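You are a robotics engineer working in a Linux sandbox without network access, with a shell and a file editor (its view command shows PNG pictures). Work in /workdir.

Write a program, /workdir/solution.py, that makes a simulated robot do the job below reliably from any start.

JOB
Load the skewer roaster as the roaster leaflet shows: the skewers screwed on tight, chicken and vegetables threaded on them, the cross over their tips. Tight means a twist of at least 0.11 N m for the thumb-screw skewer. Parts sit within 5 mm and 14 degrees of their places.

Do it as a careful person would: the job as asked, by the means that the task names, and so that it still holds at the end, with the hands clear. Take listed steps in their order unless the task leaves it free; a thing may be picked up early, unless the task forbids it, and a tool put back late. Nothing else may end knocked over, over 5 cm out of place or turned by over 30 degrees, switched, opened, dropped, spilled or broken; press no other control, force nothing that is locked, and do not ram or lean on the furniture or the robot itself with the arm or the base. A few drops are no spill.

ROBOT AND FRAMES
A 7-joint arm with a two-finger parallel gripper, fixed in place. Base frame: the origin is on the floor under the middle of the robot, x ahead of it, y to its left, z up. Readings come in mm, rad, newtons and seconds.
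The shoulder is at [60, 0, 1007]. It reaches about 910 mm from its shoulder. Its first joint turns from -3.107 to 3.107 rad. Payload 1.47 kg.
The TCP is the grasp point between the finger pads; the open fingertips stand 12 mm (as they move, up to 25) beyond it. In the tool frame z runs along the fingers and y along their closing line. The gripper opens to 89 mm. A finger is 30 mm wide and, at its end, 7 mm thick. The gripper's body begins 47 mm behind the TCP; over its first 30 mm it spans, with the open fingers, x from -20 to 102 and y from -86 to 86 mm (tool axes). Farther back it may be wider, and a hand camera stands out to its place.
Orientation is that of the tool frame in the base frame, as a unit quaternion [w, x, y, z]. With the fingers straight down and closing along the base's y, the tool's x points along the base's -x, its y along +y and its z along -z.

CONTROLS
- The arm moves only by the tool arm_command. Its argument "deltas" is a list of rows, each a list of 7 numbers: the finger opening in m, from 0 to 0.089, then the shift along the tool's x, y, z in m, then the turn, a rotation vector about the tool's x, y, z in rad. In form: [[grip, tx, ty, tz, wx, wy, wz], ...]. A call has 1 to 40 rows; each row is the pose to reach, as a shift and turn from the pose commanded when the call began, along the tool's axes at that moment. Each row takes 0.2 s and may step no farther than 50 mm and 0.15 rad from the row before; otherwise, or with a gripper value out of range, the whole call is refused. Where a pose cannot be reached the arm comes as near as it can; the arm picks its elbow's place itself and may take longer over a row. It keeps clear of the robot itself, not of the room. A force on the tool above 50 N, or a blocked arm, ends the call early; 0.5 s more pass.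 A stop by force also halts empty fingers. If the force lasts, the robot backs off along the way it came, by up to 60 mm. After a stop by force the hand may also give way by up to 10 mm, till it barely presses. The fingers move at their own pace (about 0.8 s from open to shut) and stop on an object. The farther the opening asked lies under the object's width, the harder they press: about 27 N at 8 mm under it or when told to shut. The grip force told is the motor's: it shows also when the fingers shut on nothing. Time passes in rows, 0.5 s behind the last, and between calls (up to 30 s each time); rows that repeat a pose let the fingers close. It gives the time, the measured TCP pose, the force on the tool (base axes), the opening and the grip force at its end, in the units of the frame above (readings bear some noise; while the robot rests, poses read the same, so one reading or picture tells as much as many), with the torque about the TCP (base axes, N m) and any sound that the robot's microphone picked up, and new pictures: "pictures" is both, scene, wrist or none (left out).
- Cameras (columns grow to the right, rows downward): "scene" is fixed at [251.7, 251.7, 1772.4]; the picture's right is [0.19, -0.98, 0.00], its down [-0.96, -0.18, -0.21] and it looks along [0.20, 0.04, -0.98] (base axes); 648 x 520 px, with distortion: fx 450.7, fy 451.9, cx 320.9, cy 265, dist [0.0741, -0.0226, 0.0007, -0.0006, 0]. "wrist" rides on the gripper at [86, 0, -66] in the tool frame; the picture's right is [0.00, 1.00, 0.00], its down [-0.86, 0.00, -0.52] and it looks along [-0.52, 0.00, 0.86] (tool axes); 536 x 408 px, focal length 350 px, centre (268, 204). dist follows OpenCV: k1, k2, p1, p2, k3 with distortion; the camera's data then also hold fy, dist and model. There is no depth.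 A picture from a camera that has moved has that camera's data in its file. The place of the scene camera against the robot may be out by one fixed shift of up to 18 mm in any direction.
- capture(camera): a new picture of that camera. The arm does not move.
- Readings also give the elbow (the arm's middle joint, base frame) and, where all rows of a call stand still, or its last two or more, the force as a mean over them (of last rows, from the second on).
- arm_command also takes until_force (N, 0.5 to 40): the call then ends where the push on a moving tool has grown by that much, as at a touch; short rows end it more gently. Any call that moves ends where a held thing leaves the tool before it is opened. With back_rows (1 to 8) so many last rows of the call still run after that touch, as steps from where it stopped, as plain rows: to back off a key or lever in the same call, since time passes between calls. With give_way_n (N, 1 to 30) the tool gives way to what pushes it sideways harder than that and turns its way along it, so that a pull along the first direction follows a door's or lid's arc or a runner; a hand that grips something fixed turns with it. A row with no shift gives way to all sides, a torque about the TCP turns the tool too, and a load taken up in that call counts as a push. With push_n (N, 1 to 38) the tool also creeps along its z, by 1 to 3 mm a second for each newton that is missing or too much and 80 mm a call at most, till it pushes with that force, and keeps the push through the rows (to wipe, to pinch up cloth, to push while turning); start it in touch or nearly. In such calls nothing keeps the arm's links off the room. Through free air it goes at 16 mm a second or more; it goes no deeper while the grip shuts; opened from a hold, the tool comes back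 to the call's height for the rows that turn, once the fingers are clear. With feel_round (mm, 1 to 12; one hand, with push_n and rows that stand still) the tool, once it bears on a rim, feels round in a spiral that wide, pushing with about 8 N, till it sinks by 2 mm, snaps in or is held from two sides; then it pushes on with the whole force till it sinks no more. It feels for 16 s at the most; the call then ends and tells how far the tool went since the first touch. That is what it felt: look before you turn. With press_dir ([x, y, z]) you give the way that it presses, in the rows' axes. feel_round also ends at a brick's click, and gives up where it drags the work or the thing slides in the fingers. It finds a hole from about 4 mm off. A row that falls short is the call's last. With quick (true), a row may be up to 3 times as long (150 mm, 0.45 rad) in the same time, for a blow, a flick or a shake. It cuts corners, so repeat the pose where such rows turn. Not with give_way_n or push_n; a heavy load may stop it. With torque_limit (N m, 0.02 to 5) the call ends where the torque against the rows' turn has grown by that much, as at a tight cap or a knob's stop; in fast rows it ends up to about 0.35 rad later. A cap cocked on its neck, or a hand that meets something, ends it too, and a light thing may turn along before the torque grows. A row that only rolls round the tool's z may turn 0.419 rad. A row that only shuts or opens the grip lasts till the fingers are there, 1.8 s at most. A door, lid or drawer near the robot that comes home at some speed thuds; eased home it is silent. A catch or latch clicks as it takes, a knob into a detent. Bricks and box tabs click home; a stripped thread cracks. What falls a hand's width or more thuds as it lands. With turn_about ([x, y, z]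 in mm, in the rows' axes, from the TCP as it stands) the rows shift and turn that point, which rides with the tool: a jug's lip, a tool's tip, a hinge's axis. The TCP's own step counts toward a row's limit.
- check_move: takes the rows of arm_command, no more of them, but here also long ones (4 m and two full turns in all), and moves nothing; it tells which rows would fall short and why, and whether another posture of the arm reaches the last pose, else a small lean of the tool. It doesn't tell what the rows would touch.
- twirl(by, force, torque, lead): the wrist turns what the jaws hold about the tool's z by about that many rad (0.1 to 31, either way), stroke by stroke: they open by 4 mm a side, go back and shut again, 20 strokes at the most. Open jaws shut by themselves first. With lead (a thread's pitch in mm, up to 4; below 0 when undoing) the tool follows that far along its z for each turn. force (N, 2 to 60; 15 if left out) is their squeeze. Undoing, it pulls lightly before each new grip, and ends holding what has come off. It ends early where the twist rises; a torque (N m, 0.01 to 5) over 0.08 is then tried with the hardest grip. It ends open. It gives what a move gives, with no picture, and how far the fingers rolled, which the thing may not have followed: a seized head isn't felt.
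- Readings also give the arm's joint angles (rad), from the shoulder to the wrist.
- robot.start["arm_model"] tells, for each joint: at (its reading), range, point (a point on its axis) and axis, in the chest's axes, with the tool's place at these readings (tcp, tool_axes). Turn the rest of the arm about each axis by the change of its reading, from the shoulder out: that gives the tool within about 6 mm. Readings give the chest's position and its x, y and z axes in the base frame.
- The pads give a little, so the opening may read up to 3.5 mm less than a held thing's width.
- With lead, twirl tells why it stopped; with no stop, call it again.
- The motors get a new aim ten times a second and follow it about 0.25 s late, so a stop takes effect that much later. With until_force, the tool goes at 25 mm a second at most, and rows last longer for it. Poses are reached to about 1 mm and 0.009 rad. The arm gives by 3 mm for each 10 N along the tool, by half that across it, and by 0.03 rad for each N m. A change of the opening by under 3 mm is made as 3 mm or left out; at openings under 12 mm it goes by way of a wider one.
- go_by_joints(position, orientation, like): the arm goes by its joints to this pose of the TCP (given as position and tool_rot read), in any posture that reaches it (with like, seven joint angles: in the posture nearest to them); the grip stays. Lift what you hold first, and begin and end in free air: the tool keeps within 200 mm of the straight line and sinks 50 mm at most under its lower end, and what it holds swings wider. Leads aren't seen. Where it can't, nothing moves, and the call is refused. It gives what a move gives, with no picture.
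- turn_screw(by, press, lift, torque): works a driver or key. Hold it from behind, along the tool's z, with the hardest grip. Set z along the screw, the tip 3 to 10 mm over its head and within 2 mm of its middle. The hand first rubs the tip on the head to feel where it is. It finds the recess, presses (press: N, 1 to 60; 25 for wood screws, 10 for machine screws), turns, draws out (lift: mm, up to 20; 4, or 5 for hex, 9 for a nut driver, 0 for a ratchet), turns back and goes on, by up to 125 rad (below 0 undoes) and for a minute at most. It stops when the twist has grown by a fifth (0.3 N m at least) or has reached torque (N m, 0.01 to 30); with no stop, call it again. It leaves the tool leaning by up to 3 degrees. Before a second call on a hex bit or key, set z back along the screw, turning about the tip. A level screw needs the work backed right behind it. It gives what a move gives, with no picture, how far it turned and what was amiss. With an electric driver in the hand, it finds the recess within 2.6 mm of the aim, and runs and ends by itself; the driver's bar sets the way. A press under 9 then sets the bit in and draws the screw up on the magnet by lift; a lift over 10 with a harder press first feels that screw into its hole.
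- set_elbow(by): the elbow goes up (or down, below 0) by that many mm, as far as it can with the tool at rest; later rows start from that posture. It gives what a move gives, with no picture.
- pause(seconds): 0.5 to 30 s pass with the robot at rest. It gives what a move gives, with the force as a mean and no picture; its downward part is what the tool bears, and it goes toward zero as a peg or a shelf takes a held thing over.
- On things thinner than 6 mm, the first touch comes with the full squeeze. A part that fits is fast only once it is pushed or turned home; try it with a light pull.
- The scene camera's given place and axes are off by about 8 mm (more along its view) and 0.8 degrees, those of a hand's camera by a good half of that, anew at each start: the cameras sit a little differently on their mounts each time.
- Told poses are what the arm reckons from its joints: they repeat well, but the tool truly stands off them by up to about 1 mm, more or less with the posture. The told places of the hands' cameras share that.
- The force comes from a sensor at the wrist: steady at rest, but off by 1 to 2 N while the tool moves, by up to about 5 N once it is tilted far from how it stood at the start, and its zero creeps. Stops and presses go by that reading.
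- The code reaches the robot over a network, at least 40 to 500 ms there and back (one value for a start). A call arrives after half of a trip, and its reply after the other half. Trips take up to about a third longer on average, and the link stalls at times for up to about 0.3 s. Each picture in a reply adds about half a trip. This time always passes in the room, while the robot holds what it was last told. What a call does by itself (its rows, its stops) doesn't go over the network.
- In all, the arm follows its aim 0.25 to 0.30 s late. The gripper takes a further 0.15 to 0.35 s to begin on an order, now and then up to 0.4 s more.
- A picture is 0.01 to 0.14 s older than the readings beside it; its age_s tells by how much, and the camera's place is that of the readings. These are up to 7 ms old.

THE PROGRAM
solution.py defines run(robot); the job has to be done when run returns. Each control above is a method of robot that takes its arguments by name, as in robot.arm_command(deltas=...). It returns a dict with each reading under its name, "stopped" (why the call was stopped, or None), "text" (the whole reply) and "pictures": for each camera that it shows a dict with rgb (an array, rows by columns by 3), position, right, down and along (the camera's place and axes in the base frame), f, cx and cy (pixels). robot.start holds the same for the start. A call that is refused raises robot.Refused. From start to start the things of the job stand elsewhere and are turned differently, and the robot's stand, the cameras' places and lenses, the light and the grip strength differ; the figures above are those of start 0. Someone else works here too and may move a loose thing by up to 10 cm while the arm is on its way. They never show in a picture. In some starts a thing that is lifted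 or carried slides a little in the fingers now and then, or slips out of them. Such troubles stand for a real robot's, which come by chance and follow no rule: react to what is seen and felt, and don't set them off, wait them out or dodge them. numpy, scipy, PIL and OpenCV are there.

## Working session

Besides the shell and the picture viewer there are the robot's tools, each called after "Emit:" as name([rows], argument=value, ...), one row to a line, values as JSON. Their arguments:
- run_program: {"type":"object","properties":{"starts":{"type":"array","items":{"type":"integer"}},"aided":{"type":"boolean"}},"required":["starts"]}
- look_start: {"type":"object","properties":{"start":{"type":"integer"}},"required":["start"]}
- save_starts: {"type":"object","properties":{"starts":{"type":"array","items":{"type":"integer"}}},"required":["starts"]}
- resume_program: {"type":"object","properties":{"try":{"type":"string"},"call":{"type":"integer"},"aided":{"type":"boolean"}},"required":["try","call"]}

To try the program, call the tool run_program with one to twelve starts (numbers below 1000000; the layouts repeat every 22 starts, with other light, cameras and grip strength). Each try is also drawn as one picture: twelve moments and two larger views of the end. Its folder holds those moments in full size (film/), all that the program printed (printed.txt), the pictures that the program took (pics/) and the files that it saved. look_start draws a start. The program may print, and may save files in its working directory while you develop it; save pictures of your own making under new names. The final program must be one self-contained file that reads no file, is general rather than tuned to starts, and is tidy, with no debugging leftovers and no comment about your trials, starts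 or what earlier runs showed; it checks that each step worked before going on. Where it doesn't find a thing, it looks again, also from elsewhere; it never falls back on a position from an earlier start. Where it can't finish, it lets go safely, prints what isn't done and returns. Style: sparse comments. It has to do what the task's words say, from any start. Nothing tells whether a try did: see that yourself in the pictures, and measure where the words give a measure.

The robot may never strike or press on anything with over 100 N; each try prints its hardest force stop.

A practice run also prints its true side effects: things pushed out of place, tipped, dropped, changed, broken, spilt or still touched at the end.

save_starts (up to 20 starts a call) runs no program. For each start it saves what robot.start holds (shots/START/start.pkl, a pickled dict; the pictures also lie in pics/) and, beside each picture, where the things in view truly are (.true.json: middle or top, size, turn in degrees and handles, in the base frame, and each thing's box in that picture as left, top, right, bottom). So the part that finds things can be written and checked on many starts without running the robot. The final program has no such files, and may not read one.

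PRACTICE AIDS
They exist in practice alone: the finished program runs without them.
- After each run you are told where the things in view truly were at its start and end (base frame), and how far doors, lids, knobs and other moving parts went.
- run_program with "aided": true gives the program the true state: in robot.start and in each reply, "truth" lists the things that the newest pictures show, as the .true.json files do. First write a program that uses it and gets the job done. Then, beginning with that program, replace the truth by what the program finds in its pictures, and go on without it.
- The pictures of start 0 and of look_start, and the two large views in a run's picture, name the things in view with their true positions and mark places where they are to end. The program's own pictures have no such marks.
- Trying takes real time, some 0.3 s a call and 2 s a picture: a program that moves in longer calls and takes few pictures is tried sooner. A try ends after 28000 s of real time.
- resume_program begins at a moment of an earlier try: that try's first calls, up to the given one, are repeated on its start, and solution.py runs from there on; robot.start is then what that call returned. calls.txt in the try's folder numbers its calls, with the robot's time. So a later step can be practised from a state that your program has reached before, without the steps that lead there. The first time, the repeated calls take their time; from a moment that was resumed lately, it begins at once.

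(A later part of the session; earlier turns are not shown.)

```bash
cd /workdir && ls && wc -l src/* && cat mk.sh && cat src/a_head.py src/b_view.py
```

```text
base0.py
base1.py
cal0.py
cal1.py
dev.py
drops.pkl
drops_things.pkl
edit.py
exp1.py
exp_drop.py
geo.py
harness.py
ims0.pkl
ims1.pkl
lg.sh
mk.sh
o1.txt
o2.txt
pics
runs
sh.py
shots
solution.py
src
start0
t1.py
t10.py
t11.py
t12.py
t13.py
t14.py
t15.py
t16.py
t17.py
t18.py
t19.py
t2.py
t20.py
t21.py
t22.py
t23.py
t24.py
t25.py
t26.py
t27.py
t28.py
t29.py
t3.py
t4.py
t5.py
t6.py
t7.py
t8.py
t9.py
util.py
v
x0.pkl
   84 src/a_head.py
  227 src/b_view.py
   97 src/c_dish.py
  103 src/d_steel.py
   86 src/e_food.py
   61 src/f_fallen.py
  200 src/g_arm.py
   76 src/h_room.py
  774 src/i_job.py
 1708 total
#!/bin/bash
# usage: mk.sh [extra files]  -> dev solution.py
cat src/*.py "$@" harness.py > solution.py; python -m pyflakes solution.py 2>/dev/null | head; python -c "import ast;ast.parse(open('solution.py').read())"
"""Load the skewer roaster: screw on four skewers, thread the food, set the cross on top.

Lengths are in mm, angles in rad. A tool attitude is a yaw (where the hand camera stands, seen
from above) and a lean about the closing line (above 0 the camera rises).
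"""
from collections import namedtuple
from contextlib import suppress
from functools import cached_property
from itertools import permutations

import cv2
import numpy as np
from scipy.optimize import least_squares
from scipy.spatial.transform import Rotation

UP = np.array([0.0, 0.0, 1.0])
QUARTER = np.pi / 2

# The robot.
SHOULDER = np.array([60.0, 0.0, 1007.0])
FLANGE, WRIST_OFFSET, REACH, TWIST_LIMIT, OPEN = 247.0, 76.0, 635.0, 2.65, 89.0

# The parts; heights of the dish count from the counter.
COUNTER_GUESS = 740.0
TRAY_FLOOR, DISH_FLOOR = 4.0, 7.0
RIM_R, RIM_Z, RIM_BEAD = 99.7, 18.8, 2.3
ENAMEL_R, ENAMEL_Z = 97.5, 20.2
STUD_CIRCLE, WASHER_R, WASHER_Z, STUD_Z = 56.57, 12.1, 11.0, 18.0
NUT_R, NUT_H, ROD_R, SKEWER_H, PITCH = 12.85, 18.0, 2.45, 112.0, 1.25
TIP_Z = WASHER_Z + SKEWER_H
FOOD_R, HOLE_R, HOLE_SUNK = 19.0, 3.7, 0.8
FOOD_H = {"chicken": 28.0, "pepper": 16.0, "courgette": 16.0}
ARM_HALF, ARM_LENGTH, PLATE_H, EYE_R = 10.75, 69.4, 2.2, 4.4
KNOB_R, CROSS_H = 11.0, 34.0
LYING_GRIP, LYING_STEP = 45.0, 1.25
LEAFLET_HALF, LEAFLET_TOP, LEAFLET_DEPTH = 211.0, 260.0, 152.0

Thing = namedtuple("Thing", "kind foot yaw")


def turn(vector):
    return Rotation.from_rotvec(vector).as_matrix()


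def wrap(angle, period=2 * np.pi):
    return (angle + period / 2) % period - period / 2


def heading(angle):
    angle = np.asarray(angle, float)
    return np.stack([np.cos(angle), np.sin(angle), 0 * angle], -1)


def bearing(vector):
    return np.arctan2(vector[1], vector[0])


def unit(vector):
    return vector / np.maximum(np.linalg.norm(vector, axis=-1, keepdims=True), 1e-9)


def at(place, z):
    return np.array([place[0], place[1], z], float)


def apart(a, b):
    return float(np.hypot(a[0] - b[0], a[1] - b[1]))


def attitude(yaw, lean=0.0):
    c, s = np.cos(yaw), np.sin(yaw)
    return np.array([[c, s, 0], [s, -c, 0], [0, 0, -1.0]]) @ turn([0, lean, 0])


def tool_axes(reading):
    w, x, y, z = reading["tool_rot"]
    return Rotation.from_quat([x, y, z, w]).as_matrix()


def fingertip(opening):
    """How far the fingertips stand beyond the TCP; they swing on 55 mm links."""
    return np.sqrt(55.0 ** 2 - (opening / 2 - 8.8) ** 2) - 30.0


# ---------------------------------------------------------------- pictures

def camera_axes(picture):
    return np.stack([picture["right"], picture["down"], picture["along"]], 1).astype(float)


class Mount:
    """The hand camera's place on the tool: as told, and the error found by calibration."""

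    def __init__(self, reading):
        picture, axes = reading["pictures"]["wrist"], tool_axes(reading)
        self.place = axes.T @ (picture["position"] - np.array(reading["position"]))
        self.axes = axes.T @ camera_axes(picture)
        self.correct(np.zeros(6))

    def correct(self, error):
        self.true_place = self.place + error[:3]
        self.true_axes = turn(error[3:6] / 100) @ self.axes


class Picture:
    def __init__(self, picture):
        self.rgb = picture["rgb"].astype(np.float32)
        r, g, b = self.rgb.transpose(2, 0, 1)
        self.red = (r - g) - 0.7 * np.abs(g - b)
        self.grey, self.bright = self.rgb.mean(2), np.minimum(self.rgb.max(2), 140)
        self.focal = np.array([picture["f"], picture.get("fy", picture["f"])])
        self.middle = np.array([picture["cx"], picture["cy"]])
        self.radial = picture.get("dist", (0.0, 0.0))[:2]
        self.told_place, self.told_axes = np.array(picture["position"], float), camera_axes(picture)
        self.free = np.zeros(self.grey.shape, np.float32)
        self.free[3:-3, 3:-3] = 1

    @property
    def place(self):
        return self.told_place

    @property
    def axes(self):
        return self.told_axes

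    @cached_property
    def logs(self):
        return cv2.GaussianBlur(np.log(self.rgb + 25), (0, 0), 0.7)

    @cached_property
    def slopes(self):
        """The picture's gradient, relative to its brightness."""
        return cv2.Sobel(self.logs, -1, 1, 0) / 8, cv2.Sobel(self.logs, -1, 0, 1) / 8

    def project(self, points):
        local = (points - self.place) @ self.axes
        flat = np.clip(local[..., :2] / np.maximum(local[..., 2:], 1.0), -1.5, 1.5)
        r2 = (flat ** 2).sum(-1, keepdims=True)
        return self.middle + self.focal * flat * (1 + r2 * (self.radial[0] + r2 * self.radial[1]))

    def ray(self, pixels):
        flat = (pixels - self.middle) / self.focal
        return np.concatenate([flat, np.ones_like(flat[..., :1])], -1) @ self.axes.T

    def on_level(self, pixels, z):
        ray = self.ray(pixels)
        return self.place + ray * (z - self.place[2]) / np.minimum(ray[..., 2:], -0.05)

    def sample(self, image, points):
        return pick(image, self.project(points))

    def shows(self, points):
        return self.sample(self.free, points) > 0.99


class View(Picture):
    """A picture of the hand camera, with the tool's pose and the fingers masked out."""

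    def __init__(self, reading, mount):
        super().__init__(reading["pictures"]["wrist"])
        self.mount = mount
        self.tool = self.told_axes @ mount.axes.T
        self.tcp = self.told_place - self.tool @ mount.place
        self.opening = reading["gripper_width"]
        half, tip = self.opening / 2, fingertip(self.opening)
        self.unmasked = self.free.copy()
        for side in (-1, 1):
            for depth, outer, end in ((17, 11, tip + 1.5), (19, 15, tip - 14), (22, 40, tip - 36)):
                box = [[x, side * y, z] for x in (-depth, depth) for y in (half - 0.5, half + outer)
                       for z in (end, -35)]
                self.hide(self.world(np.array(box)))

    def hide(self, corners):
        cv2.fillConvexPoly(self.free, cv2.convexHull(self.project(corners).astype(np.int32)), 0)

    @property
    def place(self):
        return self.tcp + self.tool @ self.mount.true_place

    @property
    def axes(self):
        return self.tool @ self.mount.true_axes

    def world(self, local):
        return self.tcp + local @ self.tool.T

    def local(self, points):
        return (points - self.tcp) @ self.tool


def pick(image, pixels):
    flat = pixels.reshape(-1, 2).astype(np.float32)
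    count = len(flat)
    flat = np.pad(flat, ((0, -count % 512 + 512), (0, 0))).reshape(-1, 512, 2)
    values = cv2.remap(image, flat, None, cv2.INTER_LINEAR)
    return values.reshape((-1,) + image.shape[2:])[:count].reshape(pixels.shape[:-1] + image.shape[2:])


def ground(centre, half, step, z, yaw=0.0):
    """A level grid of points whose column count grows along the yaw."""
    ticks = np.arange(-half, half + step / 2, step)
    return at(centre, z) + ticks[:, None] * heading(yaw) + ticks[:, None, None] * heading(yaw + QUARTER)


def radii(half, step):
    ticks = np.arange(-(half // step), half // step + 1) * step
    return np.hypot(*np.meshgrid(ticks, ticks))


def mean_over(image, mask):
    return cv2.filter2D(image.astype(np.float32), -1, (mask / mask.sum()).astype(np.float32))


def peaks(score, grid, least, spacing, most):
    score, found = score.copy(), []
    while len(found) < most and score.max() > least:
        index = np.unravel_index(score.argmax(), score.shape)
        found.append((grid[index].copy(), float(score[index])))
        score[np.linalg.norm(grid - grid[index], axis=-1) < spacing] = -np.inf
    return found


# ---------------------------------------------------------------- fitting outlines

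# Points of an outline, the way out of the part there, and which of them show. With a channel,
# that channel falls (sign 1) or rises (sign -1) on the way out; without, any step of colour counts.
Edge = namedtuple("Edge", "points along out shown channel sign", defaults=(True, None, 1))
Fit = namedtuple("Fit", "x support seen")


def circle(centre, radius, count, axes=np.eye(3)):
    angles = np.linspace(0, 2 * np.pi, count, endpoint=False)
    out = heading(angles) @ axes.T
    return Edge(centre + radius * out, heading(angles + QUARTER) @ axes.T, out)


def line(start, end, count, out):
    points = np.linspace(start, end, count)
    return Edge(points, np.tile(unit(end - start), (count, 1)), np.tile(out, (count, 1)))


def flanks(view, start, end, radius, count):
    """The two silhouette lines of a cylinder."""
    side = unit(np.cross(end - start, start - view.place))
    return [line(start + s * radius * side, end + s * radius * side, count, s * side) for s in (-1, 1)]


def facing_away(view, edge):
    """Above 0 where the wall under a level outline is turned away from the camera."""
    sight = edge.points - view.place
    return (sight * edge.out).sum(1) / np.abs(sight[:, 2])


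def clearness(view, points, along):
    """From 0 to 1: how clearly an edge of the picture runs through each point, along the given way."""
    pixels = view.project(points)
    tangent = unit(view.project(points + along) - pixels)
    normal = tangent[..., ::-1] * [-1, 1]
    best = 0
    for offset in (-1, 0, 1):
        dx, dy = (pick(slope, pixels + offset * normal) for slope in view.slopes)
        across, lengthwise = (np.abs(dx * way[..., :1] + dy * way[..., 1:]).max(-1) for way in (normal, tangent))
        best = np.maximum(best, (across - 2 * lengthwise) / 0.04)
    return np.minimum(best, 1) * (pick(view.free, pixels) > 0.99)


def seek(view, edge, reach):
    """Finds the picture's edge across each point: its pixels, normals, and which were seen and found."""
    pixels = view.project(edge.points)
    along = unit(view.project(edge.points + 0.1 * edge.along) - pixels)
    normal = along[:, ::-1] * [-1, 1]
    outward = ((view.project(edge.points + 0.1 * edge.out) - pixels) * normal).sum(1)
    normal *= np.where(outward < 0, -1, 1)[:, None]
    steps = np.arange(-reach - 1, reach + 1.1, 0.5)
    across = pixels[:, None] + steps[:, None] * normal[:, None]
    image = getattr(view, edge.channel or "rgb")
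    profile = np.mean([pick(image, across + k * along[:, None]) for k in (-1, 0, 1)], 0)
    fall = profile[:, :-2] - profile[:, 2:]
    strength = edge.sign * fall if edge.channel else np.linalg.norm(fall, axis=2)
    best = (strength[:, 1:-1] * (1 - 0.5 * (steps[2:-2] / reach) ** 2)).argmax(1) + 1
    before, peak, after = (strength[np.arange(len(best)), best + k] for k in (-1, 0, 1))
    offset = steps[best + 1] + 0.25 * np.clip((before - after) / np.minimum(before - 2 * peak + after, -1e-6), -2, 2)
    hit = pixels + offset[:, None] * normal
    free = view.unmasked if edge.channel == "grey" and edge.sign < 0 else view.free
    glare = pick(view.grey, across).min(1) > 247
    seen = edge.shown & (pick(free, pixels) > 0.99) & ~glare
    return hit, normal, seen, seen & (peak > 4) & (peak >= 0.9 * np.maximum(before, after))


def fit(views, outline, start, slack, reaches):
    """Fits outline(view, x) to the views; slack is how far each of x may be expected from start."""
    start = np.array(start, float)
    x = start
    for reach in reaches:
        marks = [[seek(view, edge, reach) for edge in outline(view, x)] for view in views]

        def misses(x):
            return np.concatenate([((view.project(edge.points) - hit) * normal).sum(1)[found]
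                                   for view, row in zip(views, marks)
                                   for edge, (hit, normal, _, found) in zip(outline(view, x), row)])

        def residuals(x):
            miss = misses(x) / 0.6
            cost = 2 * (np.hypot(1, miss) - 1) if reach > 3 else np.log1p(miss ** 2)
            return np.r_[0.6 * np.sign(miss) * np.sqrt(cost), (x - start) / slack]

        x = least_squares(residuals, x, x_scale="jac", max_nfev=10).x
    seen = sum(mark[2].sum() for row in marks for mark in row)
    return Fit(x, (np.abs(misses(x)) < 1.0).sum() / max(seen, 1), seen)
```

```bash
cd /workdir && cat src/g_arm.py src/h_room.py
```

```text
# ---------------------------------------------------------------- the arm

class Trouble(Exception):
    """A step did not work."""


class Hopeless(Trouble):
    """A step cannot work."""


class Pose(namedtuple("Pose", "position yaw lean")):
    @property
    def axes(self):
        return attitude(self.yaw, self.lean)

    def shifted(self, shift):
        return self._replace(position=self.position + shift)

    def at_height(self, z):
        return self._replace(position=at(self.position, z))


def pose_with(local, point, yaw, lean=0.0):
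    """The pose that brings a point of the tool to a point of the room."""
    return Pose(point - attitude(yaw, lean) @ local, yaw, lean)


def rolled(pose, start, end):
    """Poses that roll an upright tool from one angle past this pose to another."""
    angles = np.linspace(start, end, int(abs(end - start) / 0.4) + 2)[1:]
    return [pose._replace(yaw=pose.yaw + angle) for angle in angles]


def azimuth(point):
    return bearing(point - SHOULDER)


def twist(pose):
    """About how far the last joint is turned."""
    return wrap(pose.yaw - azimuth(pose.position))


def reachable(pose):
    along = pose.axes[:, 2]
    wrist = pose.position - FLANGE * along - SHOULDER
    wrist -= WRIST_OFFSET * unit(wrist - along * (wrist @ along))
    return 170 < np.linalg.norm(wrist) < REACH and abs(twist(pose)) < TWIST_LIMIT


class Arm:
    def __init__(self, robot):
        self.robot = robot
        self.reading = robot.start
        self.mount = Mount(robot.start)
        self.opening = OPEN
        self.take_measured_pose()

    @property
    def position(self):
        return np.array(self.reading["position"], float)

    @property
    def width(self):
        return self.reading["gripper_width"]

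    @property
    def squeeze(self):
        return self.reading["grip_force"]

    @property
    def pose(self):
        position, axes = self.aim
        return Pose(position, np.arctan2(axes[0, 1], -axes[1, 1]), np.arctan2(axes[2, 0], -axes[2, 2]))

    @property
    def contorted(self):
        """Whether the elbow has swung far out or the wrist has flipped."""
        joints = self.reading["joint angles"]
        return abs(joints[2]) > 1.1 or abs(joints[4]) > 1.6

    def take_measured_pose(self):
        self.aim = self.position, tool_axes(self.reading)

    def send(self, rows, **options):
        try:
            self.reading = self.robot.arm_command(deltas=[list(map(float, row)) for row in rows], **options)
        except self.robot.Refused as refusal:
            raise Trouble(f"a move was refused: {refusal}") from refusal
        return self.reading["stopped"]

    def row(self, pose, opening):
        position, axes = self.aim
        return np.r_[opening / 1000, axes.T @ (pose.position - position) / 1000,
                     Rotation.from_matrix(axes.T @ pose.axes).as_rotvec()]

    def follow(self, poses, openings=None, **options):
        """Goes through the poses, one to a row; returns why it stopped early, or None."""
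        steps = list(zip(poses, openings or [self.opening] * len(poses)))
        while steps:
            rows = []
            for pose, opening in steps[:40]:
                rows.append(self.row(pose, opening))
                if np.linalg.norm(rows[-1][4:]) > 2.7:
                    break
            last, steps = steps[len(rows) - 1][0], steps[len(rows):]
            stopped = self.send(rows, **({} if steps and "pictures" in options else options))
            if stopped:
                self.take_measured_pose()
                return stopped
            self.aim = last.position, last.axes
        return None

    def way_to(self, goal, step=40.0, turn_step=0.13):
        """Poses that swing round the shoulder and keep the last joint within its range."""
        def polar(pose):
            return np.array([apart(pose.position, SHOULDER), azimuth(pose.position), pose.position[2],
                             twist(pose), pose.lean])

        start, end = polar(self.pose), polar(goal)
        wound = -self.reading["joint angles"][6]
        start[3] = wound + wrap(start[3] - wound)
        change = end - start
        length = np.linalg.norm([change[0], change[1] * max(start[0], end[0]), change[2]])
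        count = int(max(length / step, np.hypot(change[1] + change[3], change[4]) / turn_step)) + 1
        return [Pose(at(SHOULDER + r * heading(around), z), around + wrist, lean)
                for r, around, z, wrist, lean in np.linspace(start, end, count + 1)[1:]]

    def go(self, poses, **options):
        """Follows the poses through free air and makes sure that it has arrived."""
        goal = poses[-1]
        for _ in range(3):
            stopped = self.follow(poses + [goal] * 2, **options)
            if stopped:
                raise Trouble("the arm was stopped: " + stopped)
            turned = Rotation.from_matrix(goal.axes.T @ tool_axes(self.reading)).magnitude()
            if np.abs(goal.position - self.position).max() < 0.85 and turned < 0.011:
                return
            note('redo', self.position - goal.position, turned)  # dev
            self.take_measured_pose()
            poses = self.way_to(goal)
        if np.linalg.norm(goal.position - self.position) > 3:
            raise Trouble("a pose is out of reach")

    def move(self, goal, step=40.0, **options):
        self.go(self.way_to(goal, step), **options)

    def feel(self, goal, step, force, **options):
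        """Moves until the tool meets something; tells whether it did."""
        stopped = self.follow(self.way_to(goal, step) + [goal], until_force=force, **options)
        if stopped and "force" not in stopped:
            raise Trouble("the arm was stopped: " + stopped)
        return bool(stopped)

    def sink(self, z, step):
        """Lowers the tool, which gives way sideways; tells whether it got down to z freely."""
        touched = self.feel(self.pose.at_height(z), step, 4, give_way_n=2)
        self.take_measured_pose()
        return not touched

    def straighten(self):
        """Brings the elbow back over the arm, high above the counter."""
        around, wrist = azimuth(self.position), np.clip(-self.reading["joint angles"][6], -2, 2)
        pose = Pose(at(SHOULDER + 380 * heading(around), SHOULDER[2] + 60), around + wrist, 0.0)
        x, y, z, w = Rotation.from_matrix(pose.axes).as_quat()
        with suppress(Trouble):
            self.move(pose)
        try:
            self.reading = self.robot.go_by_joints(position=pose.position.tolist(), orientation=[w, x, y, z],
                                                   like=[around, -0.3, 0, 2.0, 0, 1.4, -wrist])
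        except self.robot.Refused:
            return
        self.take_measured_pose()

    def rest(self, rows, **options):
        return self.send([[self.opening / 1000, 0, 0, 0, 0, 0, 0]] * rows, **options)

    def grip(self, opening):
        self.opening = opening
        self.rest(3)

    def view(self):
        """The picture that came with the last move, or a new one."""
        if "wrist" not in (self.reading.get("pictures") or {}):
            self.rest(1, pictures="wrist")
        return View(self.reading, self.mount)

    def force(self):
        return np.array(self.reading.get("mean force", self.reading["force"]))

    def view_pose(self, point, distance, yaw, lean=0.0):
        """A pose within reach, as near as can be to this yaw and lean, whose camera looks at the point."""
        local = self.mount.place + distance * self.mount.axes[:, 2]
        changes = [(a, b) for a in np.arange(-3, 3.1, 0.2) for b in np.arange(0, 1.11, 0.1)]
        for more_yaw, more_lean in sorted(changes, key=lambda change: abs(change[0]) + 1.5 * change[1]):
            pose = pose_with(local, point, yaw + more_yaw, lean + more_lean)
            if reachable(pose):
                return pose
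        raise Trouble("a place cannot be looked at")


def refine(thing, views):
    """Fits a thing to all its views; the last must still show it in place."""
    if thing.kind == "skewer":
        result = fit_skewer(views, thing.foot)
        last = fit(views[-1:], lambda view, x: rod_outline(view, x) + nut_outline(view, x), result.x, 0.1, (2,))
        better = thing._replace(foot=result.x)
    elif thing.kind == "cross":
        result = fit_cross(views, np.r_[thing.foot + PLATE_H * UP, thing.yaw])
        last = fit_cross(views[-1:], result.x)
        better = thing._replace(foot=result.x[:3] - PLATE_H * UP, yaw=result.x[3])
    else:
        rise = (FOOD_H[thing.kind] - HOLE_SUNK) * UP
        result = fit_hole(views, thing.foot + rise, (2, 2, 2))
        last = fit_hole(views[-1:], result.x, (1, 1, 0.01))
        better = thing._replace(foot=result.x - rise, yaw=hole_yaw(views, result.x))
    note('refine', better.foot - thing.foot, result.support, last.support, last.seen)  # dev
    if last.support < 0.5:
        raise Trouble(f"the {thing.kind} has moved")
    return better


# ---------------------------------------------------------------- clearance

def slab(xs, ys, z):
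    return [[x, y, z] for x in xs for y in ys]


def hand_points(opening):
    """Points on the underside of the hand, in the tool frame."""
    half, tip, points = opening / 2, fingertip(opening), []
    for back, thickness in ((0, 0), (0, 7), (14, 12), (28, 18), (40, 40)):
        points += slab((-15, -5, 5, 15), (-half - thickness, half + thickness), tip - back)
    points += slab(np.linspace(-20, 102, 9), np.linspace(-86, 86, 13), -47)
    points += slab(np.linspace(-48, 125, 10), np.linspace(-86, 86, 10), -85)
    points += slab(np.linspace(-55, 55, 7), np.linspace(-55, 55, 7), -150)
    return np.array(points)


def cylinders(kind):
    """Radius and height of the upright cylinders that hold a thing."""
    if kind in FOOD_H:
        return [(FOOD_R + 1.5, FOOD_H[kind])]
    return [(NUT_R, NUT_H), (ROD_R, SKEWER_H)] if kind == "skewer" else [(ARM_LENGTH + 1, PLATE_H), (16, CROSS_H)]


def posts(thing):
    return [(*thing.foot[:2], radius, thing.foot[2] + height) for radius, height in cylinders(thing.kind)]


def rim_posts(dish):
    return [(x, y, 6, z) for x, y, z in circle(dish[:3] + (RIM_Z + RIM_BEAD) * UP, RIM_R - 3, 56).points]


def leaflet_posts(foot, back):
    return [(*(foot + side * heading(back + QUARTER) + share * LEAFLET_DEPTH * heading(back))[:2], 20,
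             foot[2] + share * LEAFLET_TOP + 10)
            for side in np.linspace(10 - LEAFLET_HALF, LEAFLET_HALF - 10, 15) for share in np.linspace(0.1, 1, 7)]


def gaps(pose, points, obstacles):
    """How far each point of the tool is beside each obstacle, and how far above it."""
    world, obstacles = pose.position + points @ pose.axes.T, np.array(obstacles)
    beside = np.linalg.norm(world[:, None, :2] - obstacles[:, :2], axis=2) - obstacles[:, 2]
    return beside, world[:, 2:] - obstacles[:, 3]


def clearance(pose, points, obstacles):
    return np.maximum(*gaps(pose, points, obstacles)).min() if len(obstacles) else np.inf


def clear_height(pose, points, obstacles):
    """The least height at which the tool passes well over what lies under this pose."""
    beside, above = gaps(pose, points, obstacles)
    return pose.position[2] + 12 - above[beside < 22].min()
```

```bash
cd /workdir && sed -n 1,400p src/i_job.py
```

```text
# ---------------------------------------------------------------- the job

# A part in the hand: as it stood, the grasp, and its foot in the tool frame.
Held = namedtuple("Held", "thing grasp foot")
NUT_GRIP, NUT_LEAN, NUT_SWEEP = np.array([-5.0, 0.0, 15.0]), -0.36, 0.55
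STROKE, TIGHT = 5.0, 0.15
APPROACH = {"skewer": 24.0, "cross": 40.0, "chicken": 47.0, "pepper": 47.0, "courgette": 47.0}
NEEDED = {"skewer": 4, "cross": 1, "chicken": 8, "pepper": 2, "courgette": 2}
LEAN_RANGE = (-0.45, 1.1)
GRIP = {"skewer": 0.0, "cross": 0.0, "chicken": 34.5, "pepper": 35.0, "courgette": 32.5}


def grasp_pose(thing, yaw, lean):
    """Puts the fingers' end edge on the part's axis, at a height that suits the part."""
    height = {"skewer": SKEWER_H - 38, "cross": 16, "chicken": 12}.get(thing.kind, 3.5)
    off_centre = -min(10.0, 25 * lean) if thing.kind in FOOD_H else 0.0
    tip = fingertip(36 if thing.kind in FOOD_H else 20)
    height += (15 + off_centre) * np.sin(lean)
    return pose_with(np.array([off_centre, 0, tip]), thing.foot + height * UP, yaw, lean)


class Job:
    def __init__(self, robot):
        self.robot, self.arm = robot, Arm(robot)
        self.dish = self.back = self.held = self.dropped = None
        self.stacks, self.fallen = [[] for _ in range(4)], set()
        self.things, self.stock, self.leaflet, self.bumps = [], [], [], []

    # What stands where

    @property
    def counter(self):
        return COUNTER_GUESS if self.dish is None else self.dish[2]

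    def stack_height(self, stud):
        return WASHER_Z + sum(FOOD_H.get(kind, NUT_H) for kind in self.stacks[stud])

    def stack_posts(self, stud):
        place, stack = studs(self.dish)[stud], self.stacks[stud]
        if not stack:
            return []
        return [(*place[:2], ROD_R, place[2] + TIP_Z),
                (*place[:2], FOOD_R + 1.5 if stack[1:] else NUT_R, place[2] + self.stack_height(stud))]

    def obstacles(self, but=None):
        """Upright cylinders to keep clear of; rods are widened, or they would fit between the hand's points."""
        if self.dish is None:
            return []
        found = [post for thing in self.things if thing is not but for post in posts(thing)]
        found += [post for stud in range(4) for post in self.stack_posts(stud)]
        return [(x, y, max(radius, 14), top) for x, y, radius, top in found] + rim_posts(self.dish) + self.leaflet

    def tool_points(self):
        points = [hand_points(self.arm.opening)]
        if self.held:
            for radius, height in cylinders(self.held.thing.kind):
                rings = [circle(0, 0.4 * radius, 16), circle(0, radius, 16), circle(height * UP, radius, 8)]
                points += [self.held.foot + ring.points @ self.held.grasp.axes for ring in rings]
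        return np.concatenate(points)

    # Moving and looking

    def travel(self, goal, **options):
        """Rises, crosses as low as the things on the way allow, and comes down on the goal."""
        arm, points = self.arm, self.tool_points()
        obstacles = self.obstacles() + [(0, 0, 1e4, self.counter + 20)]
        way = [arm.pose] + arm.way_to(goal, 28)
        heights = np.array([max(pose.position[2], clear_height(pose, points, obstacles)) for pose in way])
        rows = np.arange(len(way))
        heights = (heights - 25 * np.abs(rows[:, None] - rows)).max(1)

        def plumb(pose, start, end):
            return [pose.at_height(z) for z in np.linspace(start, end, int(np.ceil(abs(end - start) / 20)) + 1)[1:]]

        arm.go(plumb(way[0], way[0].position[2], heights[0])
               + [pose.at_height(z) for pose, z in zip(way[1:], heights[1:])]
               + plumb(way[-1], heights[-1], goal.position[2]), **options)

    def look_at(self, point, distance, yaw, lean=0.0):
        points, obstacles = self.tool_points(), self.obstacles()
        for farther in (0, 30, 60, 100, 150):
            pose = self.arm.view_pose(point, distance + farther, yaw, lean)
            if clearance(pose, points, obstacles) > 15:
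                break
        else:
            raise Trouble("there is no room to look")
        self.travel(pose, pictures="wrist")
        return self.view()

    def view(self):
        """The latest view, with a held part masked out."""
        view = self.arm.view()
        if self.held:
            foot = view.world(self.held.foot)
            for radius, height in cylinders(self.held.thing.kind):
                view.hide(np.concatenate([circle(foot + z * UP, radius + 2, 12).points for z in (-3, height)]))
        return view

    def look_around(self, point, distance, twists, lean=0.0):
        """Views of a point from several sides, beginning with the side that the camera is on."""
        twists = sorted(twists, reverse=bool(self.arm.reading["joint angles"][6] < 0))
        return [self.look_at(point, distance, azimuth(point) + each, lean) for each in twists]

    def unwind(self):
        if self.arm.contorted and not self.held:
            with suppress(Trouble):
                self.travel(self.arm.view_pose(self.dish[:3], 380, self.arm.pose.yaw))
            self.arm.straighten()

    # Finding things

    def dish_candidates(self):
        ahead = at(SHOULDER + [450, 0, 0], self.counter)
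        scene = Picture(self.robot.start["pictures"]["scene"])
        for picture in (View(self.robot.start, self.arm.mount), scene):
            place, score = find_rim(picture, self.counter, ahead, 500)
            if score > 0.25:
                yield at(place, self.counter)
        for around in (0, 0.7, -0.7, 1.4, -1.4):
            spot = at(SHOULDER + 520 * heading(around), self.counter)
            place, score = find_rim(self.look_at(spot, 450, around + 1.5, 0.3), self.counter, spot, 350)
            if score > 0.25:
                yield at(place, self.counter)

    def find_dish(self):
        self.arm.straighten()
        for centre in self.dish_candidates():
            side = -np.sign(self.arm.reading["joint angles"][6]) or 1
            views = [self.look_at(centre, distance, azimuth(centre) + side * wrist, lean)
                     for distance, wrist, lean in ((330, 1.8, 0), (300, 0.6, 0.45), (260, -0.6, 0), (260, -1.8, 0))]
            place, _ = find_rim(views[0], self.counter, centre, 130)
            dish = calibrate(views, self.arm.mount, at(place, self.counter))
            note('dish', dish, self.arm.mount.true_place - self.arm.mount.place)  # dev
            if dish.support > 0.8:
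                self.dish = dish.x
                return
        raise Trouble("the dish was not found")

    def roaster_outline(self, view, dish):
        edges = rim_outline(view, dish)
        for stud, place in enumerate(studs(dish)):
            if self.stacks[stud]:
                edges += rod_outline(view, place, low=self.stack_height(stud) + 4, high=TIP_Z - 7, count=12)
            else:
                edges += washer_outline(view, place)
        return edges

    def track_dish(self, view):
        """Refits the dish to a view from nearby; tells whether it is still about there."""
        dish = fit([view], self.roaster_outline, self.dish, (3, 3, 0.3, 0.03), (6, 3, 2))
        note('track', dish.x - self.dish, dish.support, dish.seen)  # dev
        if dish.support < 0.5 or dish.seen < 30:
            return False
        self.dish = np.r_[dish.x[:2], self.counter, dish.x[3]]
        return True

    def find_dish_again(self):
        self.travel(self.arm.pose.at_height(self.counter + 260))
        views = self.look_around(self.dish[:3], 400, (-0.7, 0.7), 0.2)
        place, _ = find_rim(views[-1], self.counter, self.dish, 150)
        slack = (10, 10, 0.3, 0.2)
        x = fit(views, rim_outline, np.r_[place[:2], self.dish[2:]], slack, (10, 4)).x
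        fits = [fit(views, self.roaster_outline, x + [0, 0, 0, yaw], slack, (6, 3, 2)) for yaw in np.arange(-0.75, 0.8, 0.125)]
        dish = max(fits, key=lambda each: each.support)
        note('dish again', dish.x - self.dish, dish.support)  # dev
        if dish.support < 0.6:
            raise Trouble("the dish is lost")
        self.dish = np.r_[dish.x[:2], self.counter, dish.x[3]]

    def register(self, views, centre, half, kind=None):
        """Adds the loose things that the views show to the known ones; returns them."""
        seen = locate_food(views, centre, half, self.counter)
        if kind in (None, "skewer") and not all(self.stacks):
            seen += locate_skewers(views, centre, half, self.counter)
        if kind in (None, "cross"):
            seen += locate_cross(views, centre, half, self.counter)
        seen = [thing for thing in seen if all(apart(thing.foot, place) > 15 for place in studs(self.dish))]
        self.things = seen + [old for old in self.things if all(
            apart(old.foot, new.foot) > 20 and not old.kind == new.kind == "cross" for new in seen)]
        return seen

    def survey(self, spot, distance=400, lean=0.25):
        self.unwind()
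        self.arm.opening = OPEN
        views = self.look_around(spot, distance, (-1.7, 0, 1.7), lean)
        seen = self.register(views, spot, 0.7 * distance)
        note('survey', spot, [t.kind[:2] for t in seen])  # dev
        return views

    def spots(self):
        around = azimuth(self.dish[:3]) if self.back is None else self.back
        spots = [self.dish[:3] + distance * heading(around + side * angle) for distance, angle in
                 ((290, QUARTER), (380, 1.0), (450, 1.75), (60, np.pi)) for side in (1, -1)]
        return spots[:-1]

    def take_stock(self):
        centre = self.dish[:3]
        left, right = self.spots()[:2]
        behind = centre + 150 * heading(azimuth(centre))
        views = self.survey(left) + [self.look_at(behind, 470, azimuth(centre) + 2.4, 0.1)] + self.survey(right)
        foot, back, score = find_leaflet(views, centre, azimuth(centre))
        if score < 0.55:
            views += self.look_around(behind, 520, (-2.0, 2.0), 0.2)
            foot, back, score = find_leaflet(views, centre, azimuth(centre))
        note('leaflet', foot, back, score)  # dev
        self.stock = list(self.things)
        self.back = back if score > 0.4 else azimuth(centre)
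        if score > 0.4:
            self.leaflet = leaflet_posts(foot, back)

    # Taking things

    def best_grasp(self, thing):
        """The cost and the pose of the freest and most upright grasp within reach."""
        points, obstacles = hand_points(APPROACH[thing.kind]), self.obstacles(but=thing)
        options = [(np.inf, None)]
        for off_square in np.arange(24) * np.pi / 12:
            yaw = thing.yaw + off_square
            cost = sum(60 * np.cos(yaw - bump.yaw) ** 2 for bump in self.bumps_at(thing))
            if thing.kind in ("chicken", "pepper"):
                cost += 25 * abs(np.sin(2 * off_square))
            for lean in np.arange(0, 0.91, 0.05):
                pose = grasp_pose(thing, yaw, lean)
                if reachable(pose) and reachable(pose.shifted(50 * UP)):
                    room = clearance(pose, points, obstacles)
                    if room > -3:
                        options.append((cost + 60 * lean + 2 * abs(twist(pose)) + 4 * max(10 - room, 0), pose))
                    if room > 10:
                        break
        return min(options, key=lambda option: option[0])

    def bumps_at(self, thing):
        """The grasps on this thing in which the fingers came down on something."""
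        return [bump for bump in self.bumps if apart(bump.position, thing.foot) < 25]

    def choose(self, kind):
        """The handiest known thing of a kind; looks round the counter if there is none."""
        if self.dropped:
            dropped, self.dropped = self.dropped, None
            self.fallen.add(dropped.kind)
            self.search(dropped.kind, dropped.foot, 330, 0.1)
        spots = iter(self.spots())
        while True:
            options = [(self.best_grasp(thing)[0] + apart(thing.foot, self.dish) / 15
                        - 1000 * (apart(thing.foot, self.dish) < RIM_R), thing)
                       for thing in self.things if thing.kind == kind]
            cost, thing = min(options, key=lambda option: option[0], default=(np.inf, None))
            if cost < np.inf:
                return thing
            spot = next(spots, None)
            if spot is None:
                raise Hopeless(f"no {kind} was found within reach")
            self.search(kind, spot, 400, 0.25)

    def confirm(self, thing, views):
        """The thing as these views show it."""
        self.things = [other for other in self.things if other is not thing]
        seen = self.register(views, thing.foot, 130, thing.kind)
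        near = [other for other in seen if other.kind == thing.kind and apart(other.foot, thing.foot) < 12]
        if not near:
            raise Trouble(f"the {thing.kind} is not where it was")
        return near[0]

    def take(self, thing):
        arm, kind = self.arm, thing.kind
        self.unwind()
        arm.opening = OPEN
        middle = thing.foot + cylinders(kind)[-1][1] / 2 * UP
        views = self.look_around(middle, 200 if kind in FOOD_H else 260, (-0.7, 0.7))
        thing = self.confirm(thing, views)
        grasp = self.best_grasp(thing)[1]
        if grasp is None:
            raise Trouble(f"the {kind} cannot be grasped")
        arm.opening = APPROACH[kind]
        self.travel(grasp.shifted(45 * UP), pictures="wrist")
        self.things = [other for other in self.things if other is not thing]
        thing = refine(thing, views + [self.view()])
        self.things.append(thing)
        grasp = grasp_pose(thing, grasp.yaw, grasp.lean)
        note('take', thing.foot, 'twist', twist(grasp), 'lean', grasp.lean, 'room', clearance(grasp, hand_points(APPROACH[kind]), self.obstacles(but=thing)), truth_error(thing))  # dev
        touched = arm.feel(grasp, 5, 5)
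        if np.linalg.norm(arm.position - grasp.position) > (9 if self.bumps_at(thing) else 5):
            self.bumps.append(grasp.shifted(thing.foot - grasp.position))
            raise Trouble(f"the fingers do not get down round the {kind}")
        if touched:
            arm.move(arm.pose.shifted(2 * UP))
        self.shut_on(kind)
        note('grip', arm.width, arm.squeeze, arm.position - grasp.position)  # dev
        self.things.pop()
        self.held = Held(thing, grasp, (thing.foot - arm.position) @ tool_axes(arm.reading))
        self.check_grip()
        arm.move(grasp.shifted(8 * UP), 4, pictures="wrist")
        self.check_grip()
        self.in_hand(arm.view())

    def fetch(self, kind):
        """Takes a part; one that may stand tilted after a fall, or a skewer held askew, is first set down anew."""
        self.take(self.choose(kind))
        thing, grasp, _ = self.held
        strayed = kind in self.fallen and all(apart(thing.foot, place) > 8 for place in self.level_places(kind))
        if strayed or kind == "skewer" and grasp.lean > 0:
            self.take(self.put_back())

    def shut_on(self, kind):
        self.arm.grip(GRIP[kind])
        if kind in FOOD_H and self.arm.squeeze < 2.5:
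            self.arm.grip(GRIP[kind] - 3)

    def holding(self):
        kind, width = self.held.thing.kind, self.arm.width
        if kind in FOOD_H:
            return self.arm.squeeze > 1
        return abs(width - 2 * (ROD_R if kind == "skewer" else KNOB_R)) < (2.5 if kind == "skewer" else 4)

    def check_grip(self):
        if not self.holding():
            raise Trouble(f"the {self.held.thing.kind} is not in the fingers")

    def in_hand(self, view, sliding=False):
        """Measures where the held part is, or only how far it has slid down; returns by how much that is off."""
        thing, grasp, local = self.held
        foot, yaw = view.world(local), thing.yaw + self.arm.pose.yaw - grasp.yaw
        if thing.kind == "skewer":
            result = fit([view], lambda view, x: rod_outline(view, x, high=66) + nut_outline(view, x),
                         foot, (0.01, 0.01, 5) if sliding else (3, 3, 0.01), (12, 4, 2))
            now = result.x
        elif thing.kind == "cross":
            result = fit([view], lambda view, x: plate_outline(x[:3], turn(x[4] * view.tool[:, 1]) @ turn(x[3] * UP)),
                         np.r_[foot + PLATE_H * UP, yaw, 0], (3, 3, 3, 0.05, 0.05), (10, 4, 2))
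            now = result.x[:3] - PLATE_H * UP
            thing = thing._replace(yaw=thing.yaw + result.x[3] - yaw)
        else:
            rise = (FOOD_H[thing.kind] - HOLE_SUNK) * UP
            result = fit_hole([view], foot + rise, (0.01, 0.01, 5) if sliding else (0.6, 0.6, 1))
            now = result.x - rise
        note('in hand', int(sliding), view.local(now) - local, result.x[3:], result.support, 'grip', self.arm.width, self.arm.squeeze, truth_in_hand(view, thing.kind, now))  # dev
        if result.support < 0.4:
            return np.inf
        self.held = Held(thing, grasp, view.local(now))
        return np.linalg.norm(now - foot)

    def carrying(self, foot, yaw):
        """The pose that has the held part stand upright at foot, with the tool at this yaw."""
        return pose_with(self.held.foot, foot, yaw, self.held.grasp.lean)

    def let_go(self):
        arm, kind = self.arm, self.held.thing.kind
        arm.grip(APPROACH[kind])
        self.held = None
        arm.move(arm.pose.shifted(50 * UP), 15)

    def level_places(self, kind):
        places = [thing.foot for thing in self.stock if thing.kind == kind]
        return places + [self.dish[:3] + DISH_FLOOR * UP] * (kind == "skewer")

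    def free_place(self):
        """The handiest level place with room for the held part, and the tool's yaw there."""
        thing = self.held.thing
        places = [(0, place) for place in self.level_places(thing.kind)] + [(40, thing.foot)]
        points, obstacles = self.tool_points(), self.obstacles()
        options = []
        for cost, place in places:
            for wrist in np.arange(-2.4, 2.5, 0.3):
                pose = self.carrying(place, azimuth(place) + wrist)
                if reachable(pose) and reachable(pose.shifted(60 * UP)):
                    tight = max(12 - clearance(pose, points, obstacles), 0)
                    options.append((cost + 6 * tight + apart(place, self.dish) / 10 + 8 * abs(wrist), place, pose.yaw))
        if not options:
            raise Trouble(f"there is no place to set the {thing.kind} down")
        return min(options, key=lambda option: option[0])[1:]

    def put_back(self):
        arm, (thing, grasp, local) = self.arm, self.held
        place, yaw = self.free_place()
        self.travel(self.carrying(place + 18 * UP, yaw))
        if arm.feel(self.carrying(place - 14 * UP, yaw), 1, 3):
            arm.move(arm.pose.shifted(UP))
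        thing = Thing(thing.kind, at(arm.position + tool_axes(arm.reading) @ local, place[2]), thing.yaw + yaw - grasp.yaw)
        self.let_go()
        self.things.append(thing)
        return thing

    def hover(self, pose_for):
        """Brings the held part over its place, and measures both from there."""
        for _ in range(3):
            self.travel(pose_for(), pictures="wrist")
            self.check_grip()
            if self.track_dish(self.view()):
                return self.in_hand(self.arm.view(), sliding=True)
            self.find_dish_again()
        raise Trouble("the dish does not stay in place")

    # Parts that have fallen over

    def missing(self, kind):
        placed = sum(stack.count(kind) for stack in self.stacks)
        return placed + sum(thing.kind == kind for thing in self.things) < NEEDED[kind]

    def search(self, kind, spot, distance, lean):
        """Surveys a spot, and stands up a part of this kind that lies there."""
```

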